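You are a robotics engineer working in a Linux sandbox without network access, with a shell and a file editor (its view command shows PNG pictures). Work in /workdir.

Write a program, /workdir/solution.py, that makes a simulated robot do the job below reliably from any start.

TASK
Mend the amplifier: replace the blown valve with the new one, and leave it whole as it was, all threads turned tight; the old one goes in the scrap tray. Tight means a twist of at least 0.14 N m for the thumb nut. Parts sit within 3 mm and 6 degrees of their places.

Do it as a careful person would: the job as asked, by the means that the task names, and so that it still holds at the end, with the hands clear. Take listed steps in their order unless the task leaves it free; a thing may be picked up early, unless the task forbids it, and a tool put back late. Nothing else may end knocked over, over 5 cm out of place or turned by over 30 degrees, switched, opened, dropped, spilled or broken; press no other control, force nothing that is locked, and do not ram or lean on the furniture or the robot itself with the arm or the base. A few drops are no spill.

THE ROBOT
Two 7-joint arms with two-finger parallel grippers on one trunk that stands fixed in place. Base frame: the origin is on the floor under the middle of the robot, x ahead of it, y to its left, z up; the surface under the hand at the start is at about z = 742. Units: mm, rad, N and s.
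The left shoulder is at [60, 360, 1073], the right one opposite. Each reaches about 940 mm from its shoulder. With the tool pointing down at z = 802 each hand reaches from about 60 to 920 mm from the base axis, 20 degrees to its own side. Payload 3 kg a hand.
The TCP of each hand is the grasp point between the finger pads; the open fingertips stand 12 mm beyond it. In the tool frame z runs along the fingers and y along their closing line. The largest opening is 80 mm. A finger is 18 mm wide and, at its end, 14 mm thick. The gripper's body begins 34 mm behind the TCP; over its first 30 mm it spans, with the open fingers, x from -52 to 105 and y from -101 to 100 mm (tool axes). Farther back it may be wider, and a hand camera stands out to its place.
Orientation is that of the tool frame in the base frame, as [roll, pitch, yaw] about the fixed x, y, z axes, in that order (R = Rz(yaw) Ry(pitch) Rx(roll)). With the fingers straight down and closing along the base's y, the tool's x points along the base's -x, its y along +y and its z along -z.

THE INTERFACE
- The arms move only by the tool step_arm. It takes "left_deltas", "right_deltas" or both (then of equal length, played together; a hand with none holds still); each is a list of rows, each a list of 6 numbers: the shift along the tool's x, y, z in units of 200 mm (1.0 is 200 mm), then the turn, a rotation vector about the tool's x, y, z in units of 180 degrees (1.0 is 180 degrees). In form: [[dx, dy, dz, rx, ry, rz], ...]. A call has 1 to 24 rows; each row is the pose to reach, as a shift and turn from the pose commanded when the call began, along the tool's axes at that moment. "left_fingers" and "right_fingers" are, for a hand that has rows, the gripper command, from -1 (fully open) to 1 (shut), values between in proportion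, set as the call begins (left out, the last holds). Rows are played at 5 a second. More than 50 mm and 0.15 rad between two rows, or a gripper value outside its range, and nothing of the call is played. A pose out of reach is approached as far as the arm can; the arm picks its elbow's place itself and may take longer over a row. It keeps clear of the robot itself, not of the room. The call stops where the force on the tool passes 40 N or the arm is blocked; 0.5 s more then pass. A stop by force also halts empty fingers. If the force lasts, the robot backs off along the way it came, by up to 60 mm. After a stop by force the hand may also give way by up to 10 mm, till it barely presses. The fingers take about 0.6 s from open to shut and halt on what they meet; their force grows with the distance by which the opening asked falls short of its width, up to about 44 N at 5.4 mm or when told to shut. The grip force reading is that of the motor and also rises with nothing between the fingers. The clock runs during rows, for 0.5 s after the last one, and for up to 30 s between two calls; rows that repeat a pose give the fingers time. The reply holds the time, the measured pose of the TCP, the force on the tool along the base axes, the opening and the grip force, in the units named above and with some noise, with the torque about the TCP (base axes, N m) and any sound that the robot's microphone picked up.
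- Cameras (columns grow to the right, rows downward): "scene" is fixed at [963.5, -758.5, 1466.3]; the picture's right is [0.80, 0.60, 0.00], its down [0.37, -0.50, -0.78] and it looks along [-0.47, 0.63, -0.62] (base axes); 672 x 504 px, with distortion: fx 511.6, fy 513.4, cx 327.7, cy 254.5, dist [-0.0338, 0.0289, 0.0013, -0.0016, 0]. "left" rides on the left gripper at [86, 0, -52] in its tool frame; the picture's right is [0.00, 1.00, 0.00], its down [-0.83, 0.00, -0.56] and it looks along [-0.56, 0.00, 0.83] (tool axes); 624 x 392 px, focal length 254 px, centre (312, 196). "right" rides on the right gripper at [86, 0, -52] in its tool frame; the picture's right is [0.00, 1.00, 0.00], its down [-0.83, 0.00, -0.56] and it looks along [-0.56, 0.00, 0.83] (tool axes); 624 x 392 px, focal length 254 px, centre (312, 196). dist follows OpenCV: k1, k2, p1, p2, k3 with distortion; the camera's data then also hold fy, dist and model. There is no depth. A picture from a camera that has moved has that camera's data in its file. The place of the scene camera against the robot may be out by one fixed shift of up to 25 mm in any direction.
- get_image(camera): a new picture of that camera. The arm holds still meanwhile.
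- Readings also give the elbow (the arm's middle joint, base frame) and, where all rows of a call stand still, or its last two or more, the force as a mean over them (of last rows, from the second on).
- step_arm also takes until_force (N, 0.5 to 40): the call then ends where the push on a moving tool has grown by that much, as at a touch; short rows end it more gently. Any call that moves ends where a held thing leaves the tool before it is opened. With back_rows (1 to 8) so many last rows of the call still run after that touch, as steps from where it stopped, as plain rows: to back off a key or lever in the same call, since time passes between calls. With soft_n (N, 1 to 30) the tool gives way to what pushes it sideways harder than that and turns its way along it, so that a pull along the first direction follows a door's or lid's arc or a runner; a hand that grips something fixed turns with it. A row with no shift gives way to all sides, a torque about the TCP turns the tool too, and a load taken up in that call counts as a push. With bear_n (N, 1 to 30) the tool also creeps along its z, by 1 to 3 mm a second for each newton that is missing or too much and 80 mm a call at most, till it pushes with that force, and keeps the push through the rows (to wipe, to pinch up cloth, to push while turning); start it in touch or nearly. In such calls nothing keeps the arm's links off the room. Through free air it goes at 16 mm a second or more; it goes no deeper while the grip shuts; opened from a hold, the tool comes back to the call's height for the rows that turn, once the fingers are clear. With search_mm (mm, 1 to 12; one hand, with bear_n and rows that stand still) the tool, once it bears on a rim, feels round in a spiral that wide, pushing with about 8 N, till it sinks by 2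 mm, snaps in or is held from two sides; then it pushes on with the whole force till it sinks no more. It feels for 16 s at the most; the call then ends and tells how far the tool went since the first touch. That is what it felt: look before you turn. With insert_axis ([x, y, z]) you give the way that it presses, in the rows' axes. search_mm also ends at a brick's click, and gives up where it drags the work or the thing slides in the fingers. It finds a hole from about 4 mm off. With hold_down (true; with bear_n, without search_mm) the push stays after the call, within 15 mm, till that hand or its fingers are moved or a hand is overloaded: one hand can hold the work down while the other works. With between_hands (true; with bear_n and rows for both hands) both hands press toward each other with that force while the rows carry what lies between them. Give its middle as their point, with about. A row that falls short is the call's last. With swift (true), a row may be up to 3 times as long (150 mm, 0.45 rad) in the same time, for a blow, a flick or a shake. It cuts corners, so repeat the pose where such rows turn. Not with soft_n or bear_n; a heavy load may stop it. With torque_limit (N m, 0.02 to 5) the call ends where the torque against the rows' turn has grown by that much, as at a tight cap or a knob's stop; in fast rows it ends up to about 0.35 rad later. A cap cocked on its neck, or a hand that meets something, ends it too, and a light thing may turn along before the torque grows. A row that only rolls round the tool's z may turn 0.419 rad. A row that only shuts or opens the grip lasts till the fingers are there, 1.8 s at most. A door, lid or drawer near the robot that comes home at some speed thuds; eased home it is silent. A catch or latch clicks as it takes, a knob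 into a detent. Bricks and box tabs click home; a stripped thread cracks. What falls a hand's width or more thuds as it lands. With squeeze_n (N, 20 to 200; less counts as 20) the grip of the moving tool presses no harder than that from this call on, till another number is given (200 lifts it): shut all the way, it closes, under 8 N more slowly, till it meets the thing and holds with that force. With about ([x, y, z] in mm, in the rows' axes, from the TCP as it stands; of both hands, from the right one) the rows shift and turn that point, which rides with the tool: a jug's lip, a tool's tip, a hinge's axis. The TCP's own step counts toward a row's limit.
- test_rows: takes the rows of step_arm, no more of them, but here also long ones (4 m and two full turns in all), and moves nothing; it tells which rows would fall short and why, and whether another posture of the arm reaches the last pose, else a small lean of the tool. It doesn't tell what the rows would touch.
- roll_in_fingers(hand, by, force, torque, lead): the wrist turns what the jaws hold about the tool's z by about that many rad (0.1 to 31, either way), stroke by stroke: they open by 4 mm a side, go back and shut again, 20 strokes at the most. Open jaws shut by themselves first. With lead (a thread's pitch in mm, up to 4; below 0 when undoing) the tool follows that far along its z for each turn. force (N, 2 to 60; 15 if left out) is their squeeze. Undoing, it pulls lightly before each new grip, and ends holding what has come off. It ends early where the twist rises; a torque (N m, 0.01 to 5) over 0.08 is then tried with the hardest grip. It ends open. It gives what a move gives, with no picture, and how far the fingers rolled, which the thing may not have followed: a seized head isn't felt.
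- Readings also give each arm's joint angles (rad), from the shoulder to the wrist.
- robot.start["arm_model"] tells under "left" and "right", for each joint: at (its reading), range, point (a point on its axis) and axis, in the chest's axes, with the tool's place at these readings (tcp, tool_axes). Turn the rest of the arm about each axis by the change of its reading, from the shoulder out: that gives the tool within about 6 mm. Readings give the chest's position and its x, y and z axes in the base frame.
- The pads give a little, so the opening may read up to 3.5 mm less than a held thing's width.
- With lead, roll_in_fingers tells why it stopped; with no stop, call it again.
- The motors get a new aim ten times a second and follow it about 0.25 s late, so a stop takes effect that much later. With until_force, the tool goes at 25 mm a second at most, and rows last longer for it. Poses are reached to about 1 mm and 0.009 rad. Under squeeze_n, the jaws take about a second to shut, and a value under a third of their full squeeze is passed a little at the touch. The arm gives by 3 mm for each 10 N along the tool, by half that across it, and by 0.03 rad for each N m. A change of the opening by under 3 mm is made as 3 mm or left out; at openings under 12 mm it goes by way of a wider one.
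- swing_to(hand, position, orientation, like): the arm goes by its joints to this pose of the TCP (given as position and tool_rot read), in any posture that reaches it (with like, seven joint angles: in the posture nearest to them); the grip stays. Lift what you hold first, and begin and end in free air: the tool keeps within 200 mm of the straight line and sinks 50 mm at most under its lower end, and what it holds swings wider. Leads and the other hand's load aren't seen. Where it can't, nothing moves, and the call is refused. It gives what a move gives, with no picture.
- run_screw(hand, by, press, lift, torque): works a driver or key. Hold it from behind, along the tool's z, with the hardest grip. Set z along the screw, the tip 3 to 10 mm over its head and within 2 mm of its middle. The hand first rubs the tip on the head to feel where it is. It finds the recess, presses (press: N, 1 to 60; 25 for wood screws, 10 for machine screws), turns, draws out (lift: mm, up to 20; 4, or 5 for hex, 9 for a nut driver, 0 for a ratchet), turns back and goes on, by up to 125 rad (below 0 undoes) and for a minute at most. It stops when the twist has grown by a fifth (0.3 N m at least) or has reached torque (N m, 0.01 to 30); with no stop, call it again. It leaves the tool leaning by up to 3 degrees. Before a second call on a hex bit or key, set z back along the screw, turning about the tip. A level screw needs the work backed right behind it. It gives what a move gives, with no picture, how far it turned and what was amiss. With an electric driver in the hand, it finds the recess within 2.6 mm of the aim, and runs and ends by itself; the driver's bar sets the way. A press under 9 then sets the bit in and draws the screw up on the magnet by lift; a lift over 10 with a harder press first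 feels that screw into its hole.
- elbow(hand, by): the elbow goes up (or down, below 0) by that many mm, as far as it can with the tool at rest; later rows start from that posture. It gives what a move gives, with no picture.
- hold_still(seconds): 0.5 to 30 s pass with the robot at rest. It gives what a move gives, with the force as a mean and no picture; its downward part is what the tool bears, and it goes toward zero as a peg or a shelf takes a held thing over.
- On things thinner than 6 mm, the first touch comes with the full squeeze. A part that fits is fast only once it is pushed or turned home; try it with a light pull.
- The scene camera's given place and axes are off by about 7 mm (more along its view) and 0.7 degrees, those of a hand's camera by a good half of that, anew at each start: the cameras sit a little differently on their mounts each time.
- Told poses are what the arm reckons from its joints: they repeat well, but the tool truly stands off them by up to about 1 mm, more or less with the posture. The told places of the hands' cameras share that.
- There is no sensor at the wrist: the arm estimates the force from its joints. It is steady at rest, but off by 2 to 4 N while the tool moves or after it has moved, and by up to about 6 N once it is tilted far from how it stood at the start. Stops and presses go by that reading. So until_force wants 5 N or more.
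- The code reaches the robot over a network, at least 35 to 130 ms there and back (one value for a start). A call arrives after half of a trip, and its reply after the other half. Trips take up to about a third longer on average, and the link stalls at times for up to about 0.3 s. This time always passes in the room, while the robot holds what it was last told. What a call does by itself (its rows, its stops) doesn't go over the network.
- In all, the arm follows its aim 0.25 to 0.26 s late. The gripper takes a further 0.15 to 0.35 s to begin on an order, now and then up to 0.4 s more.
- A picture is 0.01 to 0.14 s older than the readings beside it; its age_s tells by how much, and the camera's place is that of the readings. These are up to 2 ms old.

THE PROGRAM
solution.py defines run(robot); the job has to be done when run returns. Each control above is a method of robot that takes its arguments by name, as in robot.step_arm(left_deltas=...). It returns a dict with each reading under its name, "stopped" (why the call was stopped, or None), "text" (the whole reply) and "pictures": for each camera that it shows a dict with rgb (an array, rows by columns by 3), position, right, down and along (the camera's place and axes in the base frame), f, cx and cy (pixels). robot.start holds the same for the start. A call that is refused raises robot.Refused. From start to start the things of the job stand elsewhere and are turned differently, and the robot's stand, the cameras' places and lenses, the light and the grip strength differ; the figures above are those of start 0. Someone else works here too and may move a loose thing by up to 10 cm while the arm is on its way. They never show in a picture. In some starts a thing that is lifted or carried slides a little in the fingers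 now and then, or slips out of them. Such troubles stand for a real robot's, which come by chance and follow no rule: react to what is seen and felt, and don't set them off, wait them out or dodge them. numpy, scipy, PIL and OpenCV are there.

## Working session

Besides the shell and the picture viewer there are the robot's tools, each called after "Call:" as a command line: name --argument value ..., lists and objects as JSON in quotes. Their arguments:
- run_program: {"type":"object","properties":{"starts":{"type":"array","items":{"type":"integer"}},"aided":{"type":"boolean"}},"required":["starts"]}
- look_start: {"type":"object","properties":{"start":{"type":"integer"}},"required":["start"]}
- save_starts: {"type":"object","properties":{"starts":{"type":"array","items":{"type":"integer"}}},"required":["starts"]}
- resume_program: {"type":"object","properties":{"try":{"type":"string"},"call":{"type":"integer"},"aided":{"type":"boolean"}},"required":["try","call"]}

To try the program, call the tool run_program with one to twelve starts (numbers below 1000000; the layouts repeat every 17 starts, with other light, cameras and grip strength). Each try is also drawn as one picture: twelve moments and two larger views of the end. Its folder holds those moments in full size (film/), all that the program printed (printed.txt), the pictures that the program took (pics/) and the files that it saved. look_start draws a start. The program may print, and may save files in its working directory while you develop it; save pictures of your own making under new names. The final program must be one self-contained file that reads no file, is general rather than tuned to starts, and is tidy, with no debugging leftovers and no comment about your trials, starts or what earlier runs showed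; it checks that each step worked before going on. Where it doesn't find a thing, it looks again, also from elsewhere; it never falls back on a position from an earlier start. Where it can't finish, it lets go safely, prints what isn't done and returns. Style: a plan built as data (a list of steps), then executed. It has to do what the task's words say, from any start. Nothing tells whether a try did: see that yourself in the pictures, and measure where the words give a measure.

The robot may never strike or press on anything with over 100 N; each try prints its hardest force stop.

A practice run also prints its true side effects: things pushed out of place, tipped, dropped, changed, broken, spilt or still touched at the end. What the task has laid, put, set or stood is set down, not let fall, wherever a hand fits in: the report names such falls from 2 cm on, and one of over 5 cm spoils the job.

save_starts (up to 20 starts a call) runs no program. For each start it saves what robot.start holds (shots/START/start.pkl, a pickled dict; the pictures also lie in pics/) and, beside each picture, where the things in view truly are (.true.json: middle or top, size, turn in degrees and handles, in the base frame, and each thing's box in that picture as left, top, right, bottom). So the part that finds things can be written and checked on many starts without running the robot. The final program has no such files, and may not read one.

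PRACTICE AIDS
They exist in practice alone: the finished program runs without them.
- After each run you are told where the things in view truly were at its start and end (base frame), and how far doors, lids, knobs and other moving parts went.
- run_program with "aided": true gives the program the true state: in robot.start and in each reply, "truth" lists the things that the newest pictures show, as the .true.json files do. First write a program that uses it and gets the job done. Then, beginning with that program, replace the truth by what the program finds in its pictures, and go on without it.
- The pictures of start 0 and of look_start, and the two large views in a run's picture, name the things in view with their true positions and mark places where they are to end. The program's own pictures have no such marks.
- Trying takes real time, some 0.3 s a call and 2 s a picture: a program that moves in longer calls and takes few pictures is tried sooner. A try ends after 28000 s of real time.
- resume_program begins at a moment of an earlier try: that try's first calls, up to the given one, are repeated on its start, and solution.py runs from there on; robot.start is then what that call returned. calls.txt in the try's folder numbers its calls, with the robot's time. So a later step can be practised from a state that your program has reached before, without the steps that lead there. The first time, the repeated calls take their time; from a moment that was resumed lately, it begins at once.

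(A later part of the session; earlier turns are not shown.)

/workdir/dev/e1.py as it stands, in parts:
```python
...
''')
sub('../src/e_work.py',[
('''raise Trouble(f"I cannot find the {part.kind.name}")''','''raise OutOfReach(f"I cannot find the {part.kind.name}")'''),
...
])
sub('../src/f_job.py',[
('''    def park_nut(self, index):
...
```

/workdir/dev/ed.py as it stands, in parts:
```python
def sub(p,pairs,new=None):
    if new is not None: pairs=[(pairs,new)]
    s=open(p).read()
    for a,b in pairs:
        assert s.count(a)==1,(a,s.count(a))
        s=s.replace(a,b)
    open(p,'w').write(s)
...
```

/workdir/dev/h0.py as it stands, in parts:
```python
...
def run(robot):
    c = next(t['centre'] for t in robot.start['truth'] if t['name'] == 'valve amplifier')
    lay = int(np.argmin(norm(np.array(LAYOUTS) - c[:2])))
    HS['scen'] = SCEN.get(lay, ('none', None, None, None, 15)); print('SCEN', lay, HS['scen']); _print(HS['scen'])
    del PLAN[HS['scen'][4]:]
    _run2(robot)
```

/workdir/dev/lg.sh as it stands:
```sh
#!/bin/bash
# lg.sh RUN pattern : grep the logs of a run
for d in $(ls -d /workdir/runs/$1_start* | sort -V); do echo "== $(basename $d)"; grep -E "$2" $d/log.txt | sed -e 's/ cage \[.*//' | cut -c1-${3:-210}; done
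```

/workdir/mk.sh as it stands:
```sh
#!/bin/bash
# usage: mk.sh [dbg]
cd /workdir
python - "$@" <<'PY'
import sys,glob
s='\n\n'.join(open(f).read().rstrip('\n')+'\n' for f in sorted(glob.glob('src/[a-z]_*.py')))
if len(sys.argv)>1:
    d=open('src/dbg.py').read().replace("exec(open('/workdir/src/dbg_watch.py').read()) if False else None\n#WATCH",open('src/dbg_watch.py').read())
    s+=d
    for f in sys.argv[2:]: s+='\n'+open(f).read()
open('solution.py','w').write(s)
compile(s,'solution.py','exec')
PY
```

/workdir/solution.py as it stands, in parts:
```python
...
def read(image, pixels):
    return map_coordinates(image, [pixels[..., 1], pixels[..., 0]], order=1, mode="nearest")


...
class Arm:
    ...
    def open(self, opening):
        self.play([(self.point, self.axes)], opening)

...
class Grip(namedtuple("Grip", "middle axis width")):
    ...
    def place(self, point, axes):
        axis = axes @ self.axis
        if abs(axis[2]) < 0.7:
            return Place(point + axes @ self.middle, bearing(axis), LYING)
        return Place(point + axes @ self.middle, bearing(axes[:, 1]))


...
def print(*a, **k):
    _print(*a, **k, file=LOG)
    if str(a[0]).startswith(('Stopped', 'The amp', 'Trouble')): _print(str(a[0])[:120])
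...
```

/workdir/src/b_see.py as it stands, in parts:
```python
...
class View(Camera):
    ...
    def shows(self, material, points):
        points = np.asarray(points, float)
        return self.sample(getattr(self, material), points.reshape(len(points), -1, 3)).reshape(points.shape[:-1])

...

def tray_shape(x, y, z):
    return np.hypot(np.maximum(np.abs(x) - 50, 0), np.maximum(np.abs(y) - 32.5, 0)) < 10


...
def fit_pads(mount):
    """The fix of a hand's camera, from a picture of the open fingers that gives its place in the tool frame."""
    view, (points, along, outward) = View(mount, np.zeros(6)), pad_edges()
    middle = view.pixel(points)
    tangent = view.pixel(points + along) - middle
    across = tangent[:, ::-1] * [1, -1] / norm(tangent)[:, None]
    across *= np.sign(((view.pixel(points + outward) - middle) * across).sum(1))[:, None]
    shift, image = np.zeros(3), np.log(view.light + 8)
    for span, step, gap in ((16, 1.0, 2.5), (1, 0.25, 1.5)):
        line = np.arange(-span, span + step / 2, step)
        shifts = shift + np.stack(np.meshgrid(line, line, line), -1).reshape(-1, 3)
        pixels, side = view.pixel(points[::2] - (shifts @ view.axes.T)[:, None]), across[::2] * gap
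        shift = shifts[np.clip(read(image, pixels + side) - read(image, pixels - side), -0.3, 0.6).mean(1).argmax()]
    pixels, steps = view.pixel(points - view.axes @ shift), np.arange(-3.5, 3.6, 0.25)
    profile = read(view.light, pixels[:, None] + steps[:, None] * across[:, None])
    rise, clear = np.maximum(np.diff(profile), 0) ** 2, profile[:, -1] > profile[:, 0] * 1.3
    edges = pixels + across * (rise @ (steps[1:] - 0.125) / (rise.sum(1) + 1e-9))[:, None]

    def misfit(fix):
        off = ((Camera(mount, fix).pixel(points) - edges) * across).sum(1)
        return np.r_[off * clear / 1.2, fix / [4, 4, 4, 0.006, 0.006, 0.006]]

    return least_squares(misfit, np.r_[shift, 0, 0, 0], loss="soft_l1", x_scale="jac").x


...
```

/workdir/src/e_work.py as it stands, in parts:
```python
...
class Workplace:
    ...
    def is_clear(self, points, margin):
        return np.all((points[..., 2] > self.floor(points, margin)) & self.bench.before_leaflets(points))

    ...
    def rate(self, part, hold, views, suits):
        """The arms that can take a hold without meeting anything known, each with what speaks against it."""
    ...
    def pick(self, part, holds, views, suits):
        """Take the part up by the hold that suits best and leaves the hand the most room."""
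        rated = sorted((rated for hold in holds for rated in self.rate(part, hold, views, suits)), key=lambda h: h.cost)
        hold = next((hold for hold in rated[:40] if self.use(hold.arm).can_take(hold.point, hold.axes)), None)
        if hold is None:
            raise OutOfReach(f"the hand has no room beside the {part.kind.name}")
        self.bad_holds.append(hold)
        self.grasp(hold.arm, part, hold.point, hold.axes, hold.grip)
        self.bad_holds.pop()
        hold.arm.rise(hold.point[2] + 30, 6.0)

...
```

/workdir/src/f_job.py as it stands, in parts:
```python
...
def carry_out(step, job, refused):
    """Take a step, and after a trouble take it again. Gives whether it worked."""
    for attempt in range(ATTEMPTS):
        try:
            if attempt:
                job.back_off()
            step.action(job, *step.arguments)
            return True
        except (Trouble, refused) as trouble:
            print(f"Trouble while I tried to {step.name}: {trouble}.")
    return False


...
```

```bash
cd /workdir; dev/lg.sh 033 "before|off_key|ELBOW|STOP" 200 | grep -vE "__init__.*truth -$" | awk '/^==/{print;next} /before|ELBOW|STOP/{print;getline;print}' | cut -c1-190
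```

```text
== 033_start6
== 033_start10
== 033_start12
    before [([725.0, -56.0, 842.0], -88.0, 0)] r [723.9 -54.6 864.8] d[0. 0. 0.] F[-0.4, 0.0, -0.7] w38.4/0.0 [[715.0, -4.0, 817.0]]
    [546 p40] __init__: <stripe sc 1.09 ang -3 aside 0.6 along 0.4> off_key -1.6 truth [([725.0, -56.0, 842.0], -88.0, 0)]
== 033_start13
    before [([741.0, -115.0, 842.0], -130.0, 1)] r [ 741.1 -115.   868.5] d[-0.4  0.7  0.4] F[0.3, 0.8, 1.6] w39.3/0.1 [[769.0, -72.0, 817.0]]
    [552 p47] __init__: <stripe sc 1.10 ang 0 aside -0.0 along -1.2> off_key 1.5 truth [([741.0, -115.0, 842.0], -130.0, 1)]
      [646] STOP stopped in row 6 (right hand): the held thing left the tool; the commanded pose is now the measured one
      [724] STOP stopped in row 6 (right hand): the held thing left the tool; the commanded pose is now the measured one
== 033_start119
    before [([797.0, 123.0, 842.0], -58.0, 0)] l [797.9 123.1 864.5] d[ 0.  -0.1 -0.1] F[0.8, -0.2, 1.3] w38.8/0.1 [[764.0, 164.0, 817.0]]
    [453 p28] __init__: <stripe sc 1.02 ang -2 aside -0.1 along 0.0> off_key 1.9 truth [([797.0, 124.0, 842.0], -58.0, 0)]
== 033_start120
    before [([772.0, 111.0, 842.0], -77.0, 0)] l [772.6 110.8 864.6] d[-0.2  0.4  0. ] F[-0.5, -0.5, 0.0] w38.7/0.2 [[756.0, 161.0, 817.0]]
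    [406 p28] __init__: <stripe sc 0.95 ang 3 aside -0.3 along -1.6> off_key 1.1 truth [([772.0, 111.0, 842.0], -77.0, 0)]
== 033_start121
    before [([730.0, -13.0, 842.0], -124.0, 1)] l [730.3 -14.6 867.6] d[-0.7 -0.9 -0.2] F[-0.6, -0.2, -0.1] w38.7/0.0 [[754.0, 33.0, 817.0]]
    [394 p28] __init__: <stripe sc 0.93 ang -0 aside 0.7 along 1.1> off_key -0.9 truth [([731.0, -13.0, 842.0], -124.0, 1)]
== 033_start122
    before [([776.0, 96.0, 842.0], -115.0, 0)] l [775.6  95.8 868.5] d[0.1 0.  0. ] F[0.8, 0.1, 0.2] w39.4/0.1 [[793.0, 145.0, 817.0]]
    [498 p33] __init__: <stripe sc 1.16 ang 2 aside 0.4 along -1.5> off_key -0.8 truth [([776.0, 96.0, 842.0], -115.0, 0)]
== 033_start123
    before [([800.0, 113.0, 842.0], -80.0, 1)] l [799.6 110.9 868.4] d[-1.6 -1.8  0. ] F[0.2, -0.3, 1.5] w38.8/0.0 [[784.0, 163.0, 817.0]]
    [424 p28] __init__: <stripe sc 1.00 ang -3 aside 0.3 along 1.2> off_key -0.4 truth [([800.0, 113.0, 842.0], -80.0, 0)]
== 033_start124
    before [([735.0, -2.0, 842.0], -115.0, 2)] l [734.8  -2.5 865.5] d[0.3 0.  0.3] F[1.2, 0.3, -1.3] w38.6/0.0 [[747.0, 50.0, 817.0]]
    [474 p30] __init__: <stripe sc 1.24 ang -4 aside 0.5 along 0.6> off_key -4.5 truth [([735.0, -2.0, 842.0], -115.0, 2)]
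== 033_start126
      [119] STOP stopped in row 13 (right hand): the held thing left the tool; the commanded pose is now the measured one
    [451 p35] __init__: <stripe sc 0.05 ang -71 aside 1.9 along 0.9> off_key 17.6 truth [([501.0, -1.0, 1029.0], 8.0, 88)]
    before [([778.0, -159.0, 842.0], -107.0, 0)] r [ 776.5 -158.4  867.6] d[-0.9  0.4 -0.2] F[-0.1, 1.1, -0.5] w38.5/0.0 [[786.0, -107.0, 817.0]]
    [532 p40] __init__: <stripe sc 1.17 ang -0 aside -0.2 along -0.1> off_key 0.6 truth [([778.0, -159.0, 842.0], -107.0, 0)]
== 033_start127
    before [([810.0, 130.0, 842.0], -64.0, 1)] l [809.7 130.7 865.6] d[0.3 1.2 0.1] F[0.4, 0.8, 1.4] w38.9/0.0 [[780.0, 173.0, 817.0]]
    [432 p28] __init__: <stripe sc 0.89 ang -3 aside 0.2 along 0.9> off_key -1.7 truth [([810.0, 130.0, 842.0], -64.0, 1)]
```

```bash
cd /workdir; cp -r src src_v4; ./mk.sh; awk 'length>120{print FILENAME":"FNR": "length": "$0}' src/[a-z]_*.py; python -m pyflakes solution.py 2>&1 | head; python - <<'E'
import re,ast,collections
s=open('/workdir/solution.py').read(); t=ast.parse(s)
names=collections.Counter(re.findall(r'[A-Za-z_]\w*',s))
defs=set()
for n in ast.walk(t):
    if isinstance(n,(ast.FunctionDef,ast.ClassDef)): defs.add(n.name)
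    if isinstance(n,ast.Name) and isinstance(n.ctx,ast.Store): defs.add(n.id)
    if isinstance(n,ast.Attribute) and isinstance(n.ctx,ast.Store): defs.add(n.attr)
print([d for d in defs if names[d]<2])
# locals stored but never loaded
for f in ast.walk(t):
    if isinstance(f,ast.FunctionDef):
        st={n.id for n in ast.walk(f) if isinstance(n,ast.Name) and isinstance(n.ctx,ast.Store)}|{a.arg for a in f.args.args}
        ld={n.id for n in ast.walk(f) if isinstance(n,ast.Name) and isinstance(n.ctx,ast.Load)}
        if st-ld-{'_','self'}: print(f.name,st-ld-{'_','self'})
E
wc solution.py
```

```text
src/b_see.py:219: 121:     """Points on the outline of the two open finger pads in the tool frame, with each edge's direction and outer side."""
src/b_see.py:482: 121:             shown += [view.shows("green", points), view.shows("table", points), view.shows("plywood", points) * on_board]
src/e_work.py:154: 123:         if lift > min(place.point[2] - support + 1, 12) or not self.is_clear(np.r_[outline, outline - 25 * axes[:, 2]], 2):
python3.13: No module named pyflakes
['__call__', 'run']
tray_shape {'z'}
 1836 11101 90188 solution.py
```

```bash
cd /workdir/dev; cat > e2.py <<'E'
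from ed import *
sub('../src/b_see.py',[
('''    """Points on the outline of the two open finger pads in the tool frame, with each edge's direction and outer side."""''',
 '''    """Points on the outline of the open finger pads in the tool frame, with each edge's direction and outer side."""'''),
('''            shown += [view.shows("green", points), view.shows("table", points), view.shows("plywood", points) * on_board]
''','''            shown += [view.shows("green", points), view.shows("table", points)]
            shown += [view.shows("plywood", points) * on_board]
'''),
('''    for span, step, gap in ((16, 1.0, 2.5), (1, 0.25, 1.5)):
        line = np.arange(-span, span + step / 2, step)''','''    for reach, step, gap in ((16, 1.0, 2.5), (1, 0.25, 1.5)):
        line = np.arange(-reach, reach + step / 2, step)'''),
('def tray_shape(x, y, z):','def tray_shape(x, y, _):'),
])
sub('../src/e_work.py',[
('''        if lift > min(place.point[2] - support + 1, 12) or not self.is_clear(np.r_[outline, outline - 25 * axes[:, 2]], 2):
            return
''','''        too_high = lift > min(place.point[2] - support + 1, 12)
        if too_high or not self.is_clear(np.r_[outline, outline - 25 * axes[:, 2]], 2):
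            return
'''),
('''sorted((rated for hold in holds for rated in self.rate(part, hold, views, suits)), key=lambda h: h.cost)''',
 '''sorted((way for hold in holds for way in self.rate(part, hold, views, suits)), key=lambda way: way.cost)'''),
])
sub('../src/f_job.py',[
('except (Trouble, refused) as trouble:','except (Trouble, refused, ValueError, cv2.error) as trouble:'),
])
E
python e2.py; cd ..; sed -i 's/None, None, None, 15))/None, None, None, 99))/' dev/h0.py; ./mk.sh; awk 'length>120' solution.py; grep -nE "open\(['\"]|pickle|truth" solution.py; tail -50 solution.py; cp solution.py sol_a.py
```

```text
            self.put_aside()
        for arm in (self.left, self.right):
            arm.withdraw()


Step = namedtuple("Step", "name action arguments", defaults=[()])
PLAN = [
    Step("look over the bench", Job.survey),
    Step("measure the amplifier", Job.measure_amp),
    Step("unscrew the far thumb nut", Job.unscrew_nut, [FAR]),
    Step("put the far thumb nut aside", Job.park_nut_if_in_reach, [FAR]),
    Step("unscrew the near thumb nut", Job.unscrew_nut, [NEAR]),
    Step("put the near thumb nut aside", Job.park_nut_if_in_reach, [NEAR]),
    Step("put the cage aside", Job.park_cage),
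    Step("lay the blown valve in the scrap tray", Job.scrap_valve),
    Step("gather the far thumb nut, if it fell", Job.park_nut, [FAR]),
    Step("gather the near thumb nut, if it fell", Job.park_nut, [NEAR]),
    Step("fit the new valve", Job.fit_valve),
    Step("put the cage back", Job.refit_cage),
    Step("start the near thumb nut", Job.start_nut, [NEAR]),
    Step("screw the near thumb nut tight", Job.tighten_nut, [NEAR]),
    Step("start the far thumb nut", Job.start_nut, [FAR]),
    Step("screw the far thumb nut tight", Job.tighten_nut, [FAR]),
    Step("take the hands clear", Job.clear_hands),
]
ATTEMPTS = 6


def carry_out(step, job, refused):
    """Take a step, and after a trouble take it again. Gives whether it worked."""
    for attempt in range(ATTEMPTS):
        try:
            if attempt:
                job.back_off()
            step.action(job, *step.arguments)
            return True
        except (Trouble, refused, ValueError, cv2.error) as trouble:
            print(f"Trouble while I tried to {step.name}: {trouble}.")
    return False


def run(robot):
    job = Job(robot)
    for done, step in enumerate(PLAN):
        if not carry_out(step, job, robot.Refused):
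            for last in (Step("get clear", Job.back_off), Step("let go", Job.clear_hands)):
                carry_out(last, job, robot.Refused)
            print("Stopped. Not done: " + "; ".join(left.name for left in PLAN[done:]) + ".")
            return
    print("The amplifier is mended.")
```

Call:
run_program --starts '[1020,1021,1022,1023,1024,1025,1026,1027,1028,1029,1030,1031]'

```text
start 1020: the program ran to its end; ended at 1402 s after 834 calls; force stops 0; side effects: none; picture: runs/034_start1020/film.png
truly, at the start (base frame, mm): valve amplifier middle [765.0, 165.0, 817.0], turned -59.0 degrees; valve cage middle [798.0, 124.0, 856.0], turned -59.0 degrees; new valve middle [465.0, -335.0, 765.0], turned -154.0 degrees; thumb nut middle [766.0, 177.0, 893.0], turned -59.0 degrees; thumb nut middle [830.0, 71.0, 893.0], turned -59.0 degrees; blown valve middle [798.0, 124.0, 842.0], turned -59.0 degrees; scrap tray top [523.0, -465.0, 754.0], turned 107.0 degrees; orange duster middle [520.0, -18.0, 762.0], its own corners [[569.0, 14.0, 741.0], [595.0, -58.0, 743.0], [475.0, 12.0, 771.0], [455.0, 55.0, 741.0]], 20% lying open; leaflet middle [799.0, -380.0, 873.0], turned -90.0 degrees; polish bottle middle [370.0, -80.0, 792.0], turned -90.0 degrees; finger guard middle [566.0, 229.0, 755.0], turned -90.0 degrees; guard rest middle [567.0, 230.0, 747.0], turned -90.0 degrees
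truly, at the end (base frame, mm): valve amplifier middle [765.0, 164.0, 817.0], turned -59.0 degrees; valve cage middle [797.0, 123.0, 856.0], turned -59.0 degrees; new valve middle [797.0, 123.0, 842.0], turned -59.0 degrees; thumb nut middle [765.0, 177.0, 893.0], turned 41.0 degrees; thumb nut middle [829.0, 70.0, 893.0], turned 22.0 degrees; blown valve middle [529.0, -463.0, 769.0], turned 23.0 degrees; scrap tray top [523.0, -465.0, 754.0], turned 107.0 degrees; scrap tray middle [523.0, -465.0, 762.0], turned 107.0 degrees; plywood job board middle [469.0, -378.0, 754.0], turned -94.0 degrees; pickup ring middle [447.0, 297.0, 744.0], turned -90.0 degrees; covered pickup middle [335.0, 221.0, 753.0], turned -90.0 degrees; pickup ring middle [447.0, 221.0, 744.0], turned -90.0 degrees
Trouble while I tried to start the far thumb nut: the left hand missed the thumb nut.
The amplifier is mended.

start 1021: the program ran to its end; ended at 1282 s after 820 calls; force stops 0; side effects: none; picture: runs/034_start1021/film.png
truly, at the start (base frame, mm): valve amplifier middle [756.0, 161.0, 817.0], turned -78.0 degrees; valve cage middle [774.0, 112.0, 856.0], turned -78.0 degrees; new valve middle [523.0, -326.0, 765.0], turned -88.0 degrees; thumb nut middle [761.0, 172.0, 893.0], turned -78.0 degrees; thumb nut middle [786.0, 51.0, 893.0], turned -78.0 degrees; blown valve middle [774.0, 112.0, 842.0], turned -78.0 degrees; scrap tray top [410.0, -283.0, 754.0], turned 31.0 degrees; leaflet middle [799.0, -280.0, 873.0], turned -90.0 degrees; finger guard middle [566.0, 329.0, 755.0], turned -90.0 degrees; orange duster middle [520.0, 82.0, 762.0], its own corners [[569.0, 114.0, 741.0], [595.0, 42.0, 743.0], [475.0, 112.0, 771.0], [455.0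, 155.0, 741.0]], 20% lying open; tailpiece middle [457.0, 255.0, 747.0], turned -90.0 degrees; guard rest middle [567.0, 330.0, 747.0], turned -90.0 degrees
truly, at the end (base frame, mm): valve amplifier middle [756.0, 161.0, 817.0], turned -78.0 degrees; valve cage middle [773.0, 111.0, 856.0], turned -79.0 degrees; new valve middle [773.0, 111.0, 842.0], turned -79.0 degrees; thumb nut middle [761.0, 172.0, 893.0], turned -37.0 degrees; thumb nut middle [786.0, 50.0, 893.0], turned -30.0 degrees; blown valve middle [409.0, -277.0, 769.0], turned 116.0 degrees; scrap tray top [410.0, -283.0, 754.0], turned 31.0 degrees; scrap tray middle [410.0, -283.0, 762.0], turned 31.0 degrees; pickup ring middle [447.0, 321.0, 744.0], turned -90.0 degrees; plywood job board middle [437.0, -282.0, 754.0], turned -95.0 degrees; maple caddy middle [435.0, -658.0, 753.0], turned -90.0 degrees; bridge middle [335.0, 260.0, 746.0], turned -90.0 degrees; finger guard middle [566.0, 329.0, 755.0], turned -90.0 degrees; tailpiece middle [457.0, 255.0, 747.0], turned -90.0 degrees; guard rest middle [567.0, 330.0, 747.0], turned -90.0 degrees
Trouble while I tried to fit the new valve: the new valve slipped out of the right hand.
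The amplifier is mended.

start 1022: the program ran to its end; ended at 1220 s after 707 calls; force stops 0; side effects: none; picture: runs/034_start1022/film.png
truly, at the start (base frame, mm): valve amplifier middle [754.0, 33.0, 817.0], turned -125.0 degrees; valve cage middle [730.0, -13.0, 856.0], turned -125.0 degrees; new valve middle [419.0, -395.0, 765.0], turned -30.0 degrees; thumb nut middle [765.0, 38.0, 893.0], turned -125.0 degrees; thumb nut middle [695.0, -64.0, 893.0], turned -125.0 degrees; blown valve middle [730.0, -13.0, 842.0], turned -125.0 degrees; scrap tray top [575.0, -537.0, 752.0], turned -9.0 degrees; polish bottle middle [370.0, -180.0, 792.0], turned -90.0 degrees; orange duster middle [520.0, -118.0, 762.0], its own corners [[569.0, -86.0, 741.0], [595.0, -158.0, 743.0], [475.0, -88.0, 771.0], [455.0, -45.0, 741.0]], 20% lying open; fret oil bottle middle [301.0, -180.0, 783.0], turned -90.0 degrees; pick tin middle [378.0, -105.0, 770.0], turned -90.0 degrees; plywood job board middle [455.0, -475.0, 754.0], turned -91.0 degrees; finger guard middle [566.0, 128.0, 755.0], turned -90.0 degrees; wax jar middle [301.0, -105.0, 765.0], turned -90.0 degrees; guard rest middle [567.0, 130.0, 747.0], turned -90.0 degrees
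truly, at the end (base frame, mm): valve amplifier middle [753.0, 33.0, 817.0], turned -125.0 degrees; valve cage middle [729.0, -14.0, 856.0], turned -125.0 degrees; new valve middle [729.0, -14.0, 842.0], turned -125.0 degrees; thumb nut middle [765.0, 37.0, 893.0], turned 105.0 degrees; thumb nut middle [694.0, -65.0, 893.0], turned -106.0 degrees; blown valve middle [587.0, -516.0, 766.0], turned 76.0 degrees; scrap tray top [575.0, -537.0, 752.0], turned -9.0 degrees; plywood job board middle [455.0, -475.0, 754.0], turned -91.0 degrees; scrap tray middle [576.0, -537.0, 760.0], turned -9.0 degrees; polish bottle middle [370.0, -180.0, 792.0], turned -90.0 degrees; fret oil bottle middle [301.0, -180.0, 783.0], turned -90.0 degrees
The amplifier is mended.

start 1023: the program ran to its end; ended at 1288 s after 813 calls; force stops 0; side effects: none; picture: runs/034_start1023/film.png
truly, at the start (base frame, mm): valve amplifier middle [793.0, 145.0, 817.0], turned -116.0 degrees; valve cage middle [777.0, 95.0, 856.0], turned -116.0 degrees; new valve middle [416.0, -618.0, 762.0], turned -40.0 degrees; thumb nut middle [804.0, 151.0, 893.0], turned -116.0 degrees; thumb nut middle [751.0, 39.0, 893.0], turned -116.0 degrees; blown valve middle [777.0, 95.0, 842.0], turned -116.0 degrees; scrap tray top [461.0, -254.0, 754.0], turned -2.0 degrees; scrap tray middle [461.0, -254.0, 762.0], turned -2.0 degrees; finger guard middle [566.0, 228.0, 755.0], turned -90.0 degrees; pickup ring middle [447.0, 221.0, 744.0], turned -90.0 degrees; tailpiece middle [457.0, 155.0, 747.0], turned -90.0 degrees; pickup ring middle [447.0, 297.0, 744.0], turned -90.0 degrees; guard rest middle [567.0, 230.0, 747.0], turned -90.0 degrees; covered pickup middle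 [335.0, 221.0, 753.0], turned -90.0 degrees; plywood job board middle [422.0, -378.0, 754.0], turned -90.0 degrees; polish bottle middle [370.0, -80.0, 792.0], turned -90.0 degrees
truly, at the end (base frame, mm): valve amplifier middle [792.0, 145.0, 817.0], turned -116.0 degrees; valve cage middle [777.0, 95.0, 856.0], turned -116.0 degrees; new valve middle [775.0, 95.0, 842.0], turned -116.0 degrees; thumb nut middle [803.0, 151.0, 893.0], turned -35.0 degrees; thumb nut middle [749.0, 39.0, 893.0], turned -26.0 degrees; blown valve middle [462.0, -249.0, 769.0], turned 82.0 degrees; scrap tray top [461.0, -254.0, 754.0], turned -2.0 degrees; plywood job board middle [422.0, -378.0, 754.0], turned -90.0 degrees; pickup ring middle [447.0, 297.0, 744.0], turned -90.0 degrees; scrap tray middle [461.0, -254.0, 762.0], turned -2.0 degrees; covered pickup middle [335.0, 221.0, 753.0], turned -90.0 degrees; pickup ring middle [447.0, 221.0, 744.0], turned -90.0 degrees
The amplifier is mended.

start 1024: the program ran to its end; ended at 1376 s after 750 calls; force stops 0; side effects: none; picture: runs/034_start1024/film.png
truly, at the start (base frame, mm): valve amplifier middle [785.0, 164.0, 817.0], turned -80.0 degrees; valve cage middle [801.0, 114.0, 856.0], turned -80.0 degrees; new valve middle [432.0, -194.0, 765.0], turned 53.0 degrees; thumb nut middle [790.0, 175.0, 893.0], turned -80.0 degrees; thumb nut middle [812.0, 53.0, 893.0], turned -80.0 degrees; blown valve middle [801.0, 114.0, 842.0], turned -80.0 degrees; scrap tray top [498.0, -317.0, 754.0], turned -147.0 degrees; leaflet middle [799.0, -280.0, 873.0], turned -90.0 degrees; finger guard middle [566.0, 329.0, 755.0], turned -90.0 degrees; scrap tray middle [498.0, -317.0, 762.0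], turned -147.0 degrees; guard rest middle [567.0, 330.0, 747.0], turned -90.0 degrees; tailpiece middle [457.0, 255.0, 747.0], turned -90.0 degrees; orange duster middle [520.0, 82.0, 762.0], its own corners [[569.0, 114.0, 741.0], [595.0, 42.0, 743.0], [475.0, 112.0, 771.0], [455.0, 155.0, 741.0]], 20% lying open; pickup ring middle [447.0, 321.0, 744.0], turned -90.0 degrees; pickup ring middle [447.0, 397.0, 744.0], turned -90.0 degrees
truly, at the end (base frame, mm): valve amplifier middle [782.0, 163.0, 817.0], turned -81.0 degrees; valve cage middle [796.0, 113.0, 856.0], turned -81.0 degrees; new valve middle [796.0, 113.0, 842.0], turned -80.0 degrees; thumb nut middle [787.0, 174.0, 893.0], turned 162.0 degrees; thumb nut middle [806.0, 52.0, 893.0], turned -108.0 degrees; blown valve middle [502.0, -321.0, 769.0], turned -52.0 degrees; scrap tray top [498.0, -317.0, 754.0], turned -147.0 degrees; pickup ring middle [447.0, 397.0, 744.0], turned -90.0 degrees; covered pickup middle [335.0, 321.0, 753.0], turned -90.0 degrees; pickup ring middle [447.0, 321.0, 744.0], turned -90.0 degrees; scrap tray middle [498.0, -317.0, 762.0], turned -147.0 degrees; plywood job board middle [406.0, -289.0, 754.0], turned -86.0 degrees; maple caddy middle [435.0, -658.0, 753.0], turned -90.0 degrees; bridge middle [335.0, 260.0, 746.0], turned -90.0 degrees; finger guard middle [566.0, 329.0, 755.0], turned -90.0 degrees; tailpiece middle [457.0, 255.0, 747.0], turned -90.0 degrees
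The amplifier is mended.

start 1025: the program ran to its end; ended at 1220 s after 748 calls; force stops 0; side effects: none; picture: runs/034_start1025/film.png
truly, at the start (base frame, mm): valve amplifier middle [747.0, 50.0, 817.0], turned -111.0 degrees; valve cage middle [735.0, -1.0, 856.0], turned -111.0 degrees; new valve middle [627.0, -413.0, 758.0], turned -179.0 degrees; thumb nut middle [758.0, 57.0, 893.0], turned -111.0 degrees; thumb nut middle [712.0, -58.0, 893.0], turned -111.0 degrees; blown valve middle [735.0, -1.0, 842.0], turned -111.0 degrees; scrap tray top [376.0, -387.0, 754.0], turned 40.0 degrees; polish bottle middle [370.0, -80.0, 792.0], turned -90.0 degrees; plywood job board middle [455.0, -382.0, 754.0], turned -99.0 degrees; scrap tray middle [376.0, -387.0, 762.0], turned 40.0 degrees; fret oil bottle middle [301.0, -80.0, 783.0], turned -90.0 degrees; orange duster middle [520.0, -18.0, 762.0], its own corners [[569.0, 14.0, 741.0], [595.0, -58.0, 743.0], [475.0, 12.0, 771.0], [455.0, 55.0, 741.0]], 20% lying open; pick tin middle [378.0, -5.0, 770.0], turned -90.0 degrees; finger guard middle [566.0, 229.0, 755.0], turned -90.0 degrees; leaflet middle [799.0, -380.0, 873.0], turned -90.0 degrees; guard rest middle [567.0, 230.0, 747.0], turned -90.0 degrees
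truly, at the end (base frame, mm): valve amplifier middle [746.0, 50.0, 817.0], turned -112.0 degrees; valve cage middle [733.0, 1.0, 856.0], turned -112.0 degrees; new valve middle [733.0, 0.0, 842.0], turned -110.0 degrees; thumb nut middle [756.0, 57.0, 893.0], turned -138.0 degrees; thumb nut middle [710.0, -58.0, 893.0], turned -107.0 degrees; blown valve middle [373.0, -383.0, 769.0], turned 125.0 degrees; scrap tray top [376.0, -387.0, 754.0], turned 40.0 degrees; scrap tray middle [376.0, -387.0, 762.0], turned 40.0 degrees; plywood job board middle [455.0, -382.0, 754.0], turned -99.0 degrees; pickup ring middle [447.0, 297.0, 744.0], turned -90.0 degrees; covered pickup middle [335.0, 221.0, 753.0], turned -90.0 degrees; pickup ring middle [447.0, 221.0, 744.0], turned -90.0 degrees
The amplifier is mended.

start 1026: the program ran to its end; ended at 1167 s after 728 calls; force stops 0; side effects: none; picture: runs/034_start1026/film.png
truly, at the start (base frame, mm): valve amplifier middle [760.0, 212.0, 817.0], turned -82.0 degrees; valve cage middle [774.0, 162.0, 856.0], turned -82.0 degrees; new valve middle [582.0, -348.0, 762.0], turned 77.0 degrees; thumb nut middle [765.0, 223.0, 893.0], turned -82.0 degrees; thumb nut middle [782.0, 100.0, 893.0], turned -82.0 degrees; blown valve middle [774.0, 162.0, 842.0], turned -82.0 degrees; scrap tray top [524.0, -177.0, 754.0], turned -21.0 degrees; scrap tray middle [524.0, -177.0, 762.0], turned -21.0 degrees; finger guard middle [616.0, 279.0, 755.0], turned -90.0 degrees; guard rest middle [617.0, 280.0, 747.0], turned -90.0 degrees; leaflet middle [849.0, -330.0, 873.0], turned -90.0 degrees; orange duster middle [570.0, 32.0, 762.0], its own corners [[619.0, 64.0, 741.0], [645.0, -8.0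, 743.0], [525.0, 62.0, 771.0], [505.0, 105.0, 741.0]], 20% lying open; pickup ring middle [497.0, 347.0, 744.0], turned -90.0 degrees; pickup ring middle [497.0, 271.0, 744.0], turned -90.0 degrees; plywood job board middle [461.0, -317.0, 754.0], turned -90.0 degrees; tailpiece middle [507.0, 205.0, 747.0], turned -90.0 degrees
truly, at the end (base frame, mm): valve amplifier middle [759.0, 212.0, 817.0], turned -83.0 degrees; valve cage middle [772.0, 161.0, 856.0], turned -83.0 degrees; new valve middle [774.0, 162.0, 842.0], turned -82.0 degrees; thumb nut middle [765.0, 223.0, 893.0], turned 71.0 degrees; thumb nut middle [781.0, 100.0, 893.0], turned 127.0 degrees; blown valve middle [528.0, -173.0, 769.0], turned 74.0 degrees; scrap tray top [524.0, -177.0, 754.0], turned -21.0 degrees; plywood job board middle [461.0, -317.0, 754.0], turned -90.0 degrees; pickup ring middle [497.0, 347.0, 744.0], turned -90.0 degrees; covered pickup middle [385.0, 271.0, 753.0], turned -90.0 degrees; pickup ring middle [497.0, 271.0, 744.0], turned -90.0 degrees; bridge middle [385.0, 210.0, 746.0], turned -90.0 degrees; maple caddy middle [485.0, -708.0, 753.0], turned -90.0 degrees
The amplifier is mended.

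start 1027: the program ran to its end; ended at 1343 s after 843 calls; force stops 0; side effects: none; picture: runs/034_start1027/film.png
truly, at the start (base frame, mm): valve amplifier middle [786.0, -107.0, 817.0], turned -107.0 degrees; valve cage middle [778.0, -159.0, 856.0], turned -107.0 degrees; new valve middle [372.0, -699.0, 765.0], turned 114.0 degrees; thumb nut middle [796.0, -100.0, 893.0], turned -107.0 degrees; thumb nut middle [760.0, -218.0, 893.0], turned -107.0 degrees; blown valve middle [778.0, -159.0, 842.0], turned -107.0 degrees; scrap tray top [484.0, -553.0, 754.0], turned 176.0 degrees; finger guard middle [566.0, 28.0, 755.0], turned -90.0 degrees; guard rest middle [567.0, 30.0, 747.0], turned -90.0 degrees; polish bottle middle [370.0, -280.0, 792.0], turned -90.0 degrees; tailpiece middle [457.0, -45.0, 747.0], turned -90.0 degrees; pickup ring middle [447.0, 21.0, 744.0], turned -90.0 degrees; pickup ring middle [447.0, 97.0, 744.0], turned -90.0 degrees; scrap tray middle [484.0, -553.0, 762.0], turned 176.0 degrees; fret oil bottle middle [301.0, -280.0, 783.0], turned -90.0 degrees; orange duster middle [520.0, -218.0, 762.0], its own corners [[569.0, -186.0, 741.0], [595.0, -258.0, 743.0], [475.0, -188.0, 771.0], [455.0, -145.0, 741.0]], 20% lying open
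truly, at the end (base frame, mm): valve amplifier middle [785.0, -107.0, 817.0], turned -107.0 degrees; valve cage middle [777.0, -160.0, 856.0], turned -107.0 degrees; new valve middle [776.0, -159.0, 842.0], turned -107.0 degrees; thumb nut middle [795.0, -100.0, 893.0], turned 166.0 degrees; thumb nut middle [758.0, -218.0, 893.0], turned 51.0 degrees; blown valve middle [487.0, -558.0, 769.0], turned 78.0 degrees; scrap tray top [484.0, -553.0, 754.0], turned 176.0 degrees; scrap tray middle [484.0, -553.0, 762.0], turned 176.0 degrees; polish bottle middle [370.0, -280.0, 792.0], turned -90.0 degrees; plywood job board middle [413.0, -590.0, 754.0], turned -92.0 degrees; fret oil bottle middle [301.0, -280.0, 783.0], turned -90.0 degrees; pick tin middle [378.0, -205.0, 770.0], turned -90.0 degrees; wax jar middle [301.0, -205.0, 765.0], turned -90.0 degrees; orange duster middle [520.0, -218.0, 762.0], its own corners [[569.0, -186.0, 741.0], [595.0, -258.0, 743.0], [475.0, -188.0, 771.0], [455.0, -145.0, 741.0]], 20% lying open
Trouble while I tried to put the near thumb nut aside: the thumb nut slipped out of the right hand.
The amplifier is mended.

start 1028: the program ran to its end; ended at 1402 s after 788 calls; force stops 0; side effects: none; picture: runs/034_start1028/film.png
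truly, at the start (base frame, mm): valve amplifier middle [779.0, 173.0, 817.0], turned -63.0 degrees; valve cage middle [809.0, 130.0, 856.0], turned -63.0 degrees; new valve middle [489.0, -305.0, 765.0], turned -145.0 degrees; thumb nut middle [781.0, 185.0, 893.0], turned -63.0 degrees; thumb nut middle [838.0, 75.0, 893.0], turned -63.0 degrees; blown valve middle [809.0, 130.0, 842.0], turned -63.0 degrees; scrap tray top [574.0, -144.0, 751.0], turned -95.0 degrees; scrap tray middle [575.0, -144.0, 759.0], turned -95.0 degrees; leaflet middle [799.0, -280.0, 873.0], turned -90.0 degrees; finger guard middle [566.0, 329.0, 755.0], turned -90.0 degrees; tailpiece middle [457.0, 255.0, 747.0], turned -90.0 degrees; orange duster middle [520.0, 82.0, 762.0], its own corners [[569.0, 114.0, 741.0], [595.0, 42.0, 743.0], [475.0, 112.0, 771.0], [455.0, 155.0, 741.0]], 20% lying open; guard rest middle [567.0, 330.0, 747.0], turned -90.0 degrees; plywood job board middle [434.0, -283.0, 754.0], turned -93.0 degrees; pickup ring middle [447.0, 321.0, 744.0], turned -90.0 degrees; pick tin middle [378.0, 95.0, 770.0], turned -90.0 degrees
truly, at the end (base frame, mm): valve amplifier middle [779.0, 173.0, 817.0], turned -63.0 degrees; valve cage middle [809.0, 129.0, 856.0], turned -63.0 degrees; new valve middle [810.0, 130.0, 842.0], turned -64.0 degrees; thumb nut middle [781.0, 185.0, 893.0], turned 34.0 degrees; thumb nut middle [837.0, 74.0, 893.0], turned 21.0 degrees; blown valve middle [599.0, -148.0, 764.0], turned -3.0 degrees; scrap tray top [574.0, -144.0, 751.0], turned -95.0 degrees; pickup ring middle [447.0, 397.0, 744.0], turned -90.0 degrees; covered pickup middle [335.0, 321.0, 753.0], turned -90.0 degrees; pickup ring middle [447.0, 321.0, 744.0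], turned -90.0 degrees; plywood job board middle [434.0, -283.0, 754.0], turned -93.0 degrees; maple caddy middle [435.0, -658.0, 753.0], turned -90.0 degrees; bridge middle [335.0, 260.0, 746.0], turned -90.0 degrees; finger guard middle [566.0, 329.0, 755.0], turned -90.0 degrees; tailpiece middle [457.0, 255.0, 747.0], turned -90.0 degrees; guard rest middle [567.0, 330.0, 747.0], turned -90.0 degrees
The amplifier is mended.

start 1029: the program ran to its end; ended at 1460 s after 928 calls; force stops 0; side effects: none; picture: runs/034_start1029/film.png
truly, at the start (base frame, mm): valve amplifier middle [777.0, -52.0, 817.0], turned -79.0 degrees; valve cage middle [794.0, -101.0, 856.0], turned -79.0 degrees; new valve middle [473.0, -523.0, 765.0], turned 81.0 degrees; thumb nut middle [782.0, -41.0, 893.0], turned -79.0 degrees; thumb nut middle [805.0, -162.0, 893.0], turned -79.0 degrees; blown valve middle [794.0, -101.0, 842.0], turned -79.0 degrees; scrap tray top [460.0, -653.0, 754.0], turned -162.0 degrees; polish bottle middle [420.0, -230.0, 792.0], turned -90.0 degrees; plywood job board middle [558.0, -535.0, 754.0], turned -84.0 degrees; orange duster middle [570.0, -168.0, 762.0], its own corners [[619.0, -136.0, 741.0], [645.0, -208.0, 743.0], [525.0, -138.0, 771.0], [505.0, -95.0, 741.0]], 20% lying open; pick tin middle [428.0, -155.0, 770.0], turned -90.0 degrees; finger guard middle [616.0, 78.0, 755.0], turned -90.0 degrees; scrap tray middle [459.0, -653.0, 761.0], turned -162.0 degrees; guard rest middle [617.0, 80.0, 747.0], turned -90.0 degrees; leaflet middle [849.0, -530.0, 873.0], turned -90.0 degrees; pickup ring middle [497.0, 71.0, 744.0], turned -90.0 degrees
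truly, at the end (base frame, mm): valve amplifier middle [777.0, -52.0, 817.0], turned -79.0 degrees; valve cage middle [794.0, -102.0, 856.0], turned -79.0 degrees; new valve middle [794.0, -102.0, 842.0], turned -79.0 degrees; thumb nut middle [782.0, -41.0, 893.0], turned 26.0 degrees; thumb nut middle [805.0, -163.0, 893.0], turned 7.0 degrees; blown valve middle [447.0, -632.0, 767.0], turned -76.0 degrees; scrap tray top [460.0, -653.0, 754.0], turned -162.0 degrees; scrap tray middle [459.0, -653.0, 761.0], turned -162.0 degrees; polish bottle middle [420.0, -230.0, 792.0], turned -90.0 degrees; plywood job board middle [558.0, -535.0, 754.0], turned -84.0 degrees; fret oil bottle middle [351.0, -230.0, 783.0], turned -90.0 degrees
Trouble while I tried to put the near thumb nut aside: the thumb nut slipped out of the right hand.
Trouble while I tried to start the near thumb nut: the thumb nut slipped out of the right hand.
Trouble while I tried to start the far thumb nut: the thumb nut slipped out of the right hand.
The amplifier is mended.

start 1030: the program ran to its end; ended at 1238 s after 767 calls; force stops 0; side effects: none; picture: runs/034_start1030/film.png
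truly, at the start (base frame, mm): valve amplifier middle [739.0, 276.0, 817.0], turned -67.0 degrees; valve cage middle [766.0, 231.0, 856.0], turned -67.0 degrees; new valve middle [398.0, -292.0, 765.0], turned 57.0 degrees; thumb nut middle [742.0, 288.0, 893.0], turned -67.0 degrees; thumb nut middle [790.0, 174.0, 893.0], turned -67.0 degrees; blown valve middle [766.0, 231.0, 842.0], turned -67.0 degrees; scrap tray top [359.0, -142.0, 754.0], turned -136.0 degrees; tailpiece middle [457.0, 355.0, 747.0], turned -90.0 degrees; leaflet middle [799.0, -180.0, 873.0], turned -90.0 degrees; orange duster middle [520.0, 182.0, 762.0], its own corners [[569.0, 214.0, 741.0], [595.0, 142.0, 743.0], [475.0, 212.0, 771.0], [455.0, 255.0, 741.0]], 20% lying open; finger guard middle [566.0, 429.0, 755.0], turned -90.0 degrees; pick tin middle [378.0, 195.0, 770.0], turned -90.0 degrees; pickup ring middle [447.0, 421.0, 744.0], turned -90.0 degrees; guard rest middle [567.0, 430.0, 747.0], turned -90.0 degrees; plywood job board middle [429.0, -168.0, 754.0], turned -87.0 degrees; polish bottle middle [370.0, 120.0, 792.0], turned -90.0 degrees
truly, at the end (base frame, mm): valve amplifier middle [739.0, 276.0, 817.0], turned -68.0 degrees; valve cage middle [765.0, 231.0, 856.0], turned -68.0 degrees; new valve middle [765.0, 230.0, 842.0], turned -68.0 degrees; thumb nut middle [742.0, 288.0, 893.0], turned 45.0 degrees; thumb nut middle [789.0, 173.0, 893.0], turned 180.0 degrees; blown valve middle [363.0, -145.0, 769.0], turned -40.0 degrees; scrap tray top [359.0, -142.0, 754.0], turned -136.0 degrees; covered pickup middle [335.0, 421.0, 753.0], turned -90.0 degrees; pickup ring middle [447.0, 497.0, 744.0], turned -90.0 degrees; pickup ring middle [447.0, 421.0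, 744.0], turned -90.0 degrees; maple caddy middle [435.0, -558.0, 753.0], turned -90.0 degrees; bridge middle [335.0, 360.0, 746.0], turned -90.0 degrees; tailpiece middle [457.0, 355.0, 747.0], turned -90.0 degrees; finger guard middle [566.0, 429.0, 755.0], turned -90.0 degrees; guard rest middle [567.0, 430.0, 747.0], turned -90.0 degrees; pick tin middle [378.0, 195.0, 770.0], turned -90.0 degrees
Trouble while I tried to put the near thumb nut aside: the thumb nut slipped out of the left hand.
The amplifier is mended.

start 1031: the program ran to its end; ended at 1284 s after 826 calls; force stops 0; side effects: none; picture: runs/034_start1031/film.png
truly, at the start (base frame, mm): valve amplifier middle [718.0, -27.0, 817.0], turned -104.0 degrees; valve cage middle [713.0, -79.0, 856.0], turned -104.0 degrees; new valve middle [474.0, -418.0, 765.0], turned 144.0 degrees; thumb nut middle [727.0, -19.0, 893.0], turned -104.0 degrees; thumb nut middle [698.0, -140.0, 893.0], turned -104.0 degrees; blown valve middle [713.0, -79.0, 842.0], turned -104.0 degrees; scrap tray top [378.0, -432.0, 754.0], turned -105.0 degrees; finger guard middle [566.0, 129.0, 755.0], turned -90.0 degrees; guard rest middle [567.0, 130.0, 747.0], turned -90.0 degrees; tailpiece middle [457.0, 55.0, 747.0], turned -90.0 degrees; pickup ring middle [447.0, 121.0, 744.0], turned -90.0 degrees; pickup ring middle [447.0, 197.0, 744.0], turned -90.0 degrees; covered pickup middle [335.0, 121.0, 753.0], turned -90.0 degrees; orange duster middle [520.0, -118.0, 762.0], its own corners [[569.0, -86.0, 741.0], [595.0, -158.0, 743.0], [475.0, -88.0, 771.0], [455.0, -45.0, 741.0]], 20% lying open; bridge middle [335.0, 60.0, 746.0], turned -90.0 degrees; polish bottle middle [370.0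, -180.0, 792.0], turned -90.0 degrees
truly, at the end (base frame, mm): valve amplifier middle [718.0, -27.0, 817.0], turned -104.0 degrees; valve cage middle [712.0, -80.0, 856.0], turned -104.0 degrees; new valve middle [712.0, -80.0, 842.0], turned -104.0 degrees; thumb nut middle [727.0, -19.0, 893.0], turned -79.0 degrees; thumb nut middle [697.0, -140.0, 893.0], turned -86.0 degrees; blown valve middle [373.0, -432.0, 769.0], turned -8.0 degrees; scrap tray top [378.0, -432.0, 754.0], turned -105.0 degrees; scrap tray middle [378.0, -432.0, 762.0], turned -105.0 degrees; plywood job board middle [422.0, -476.0, 754.0], turned -95.0 degrees; polish bottle middle [370.0, -180.0, 792.0], turned -90.0 degrees; fret oil bottle middle [301.0, -180.0, 783.0], turned -90.0 degrees
The amplifier is mended.
```

View /workdir/runs/034_start1029/film.png

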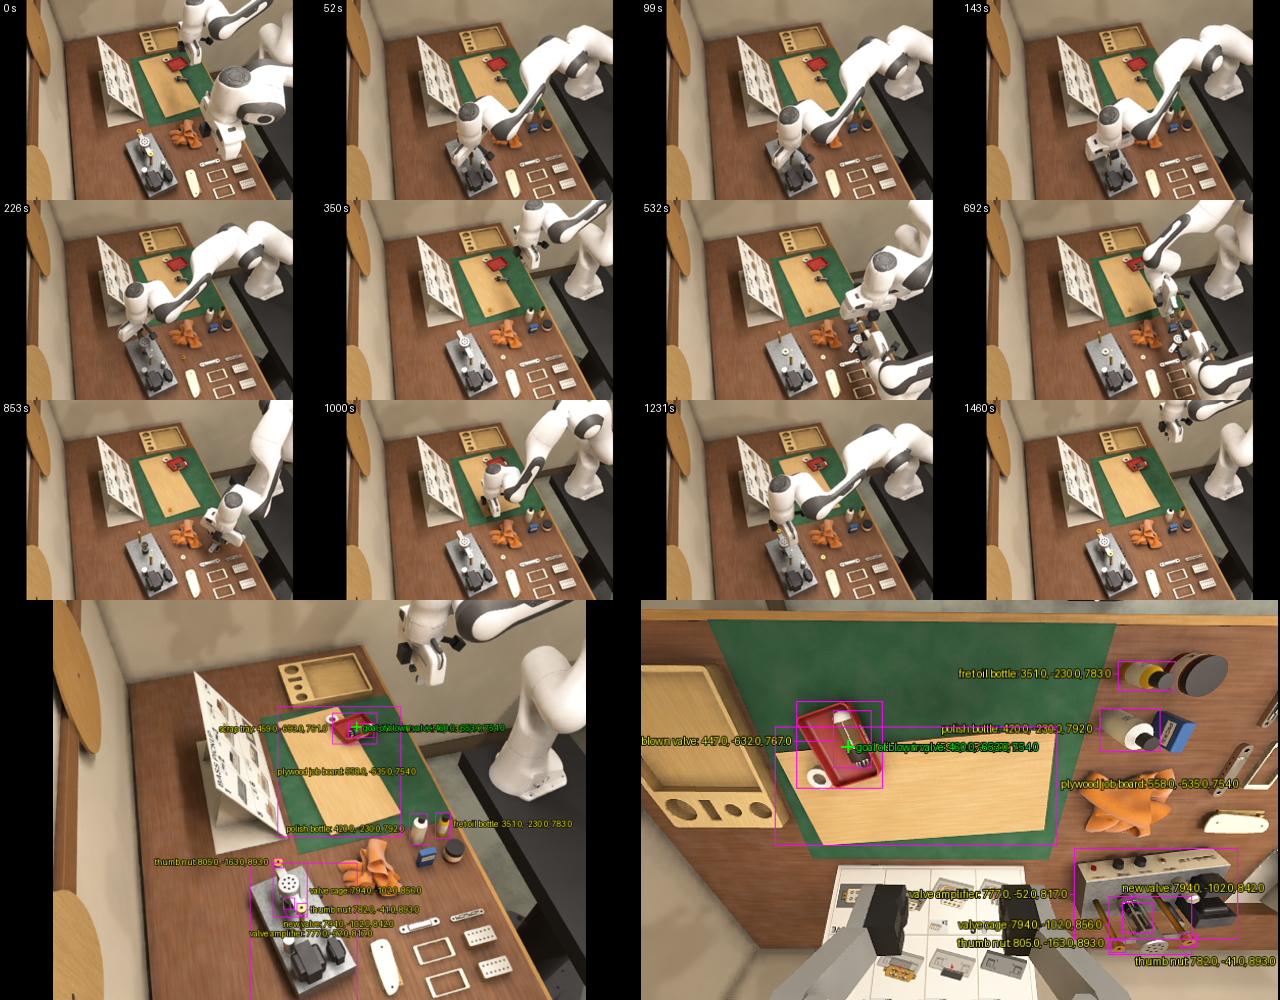

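```bash
cd /workdir; ls runs/034_start1029 runs/034_start1029/film
```

```text
runs/034_start1029:
calls.txt
film
film.png
pics
printed.txt
solution.py

runs/034_start1029/film:
00_0s.png
01_52s.png
02_99s.png
03_143s.png
04_226s.png
05_350s.png
06_532s.png
07_692s.png
08_853s.png
09_1000s.png
10_1231s.png
11_1460s.png
```

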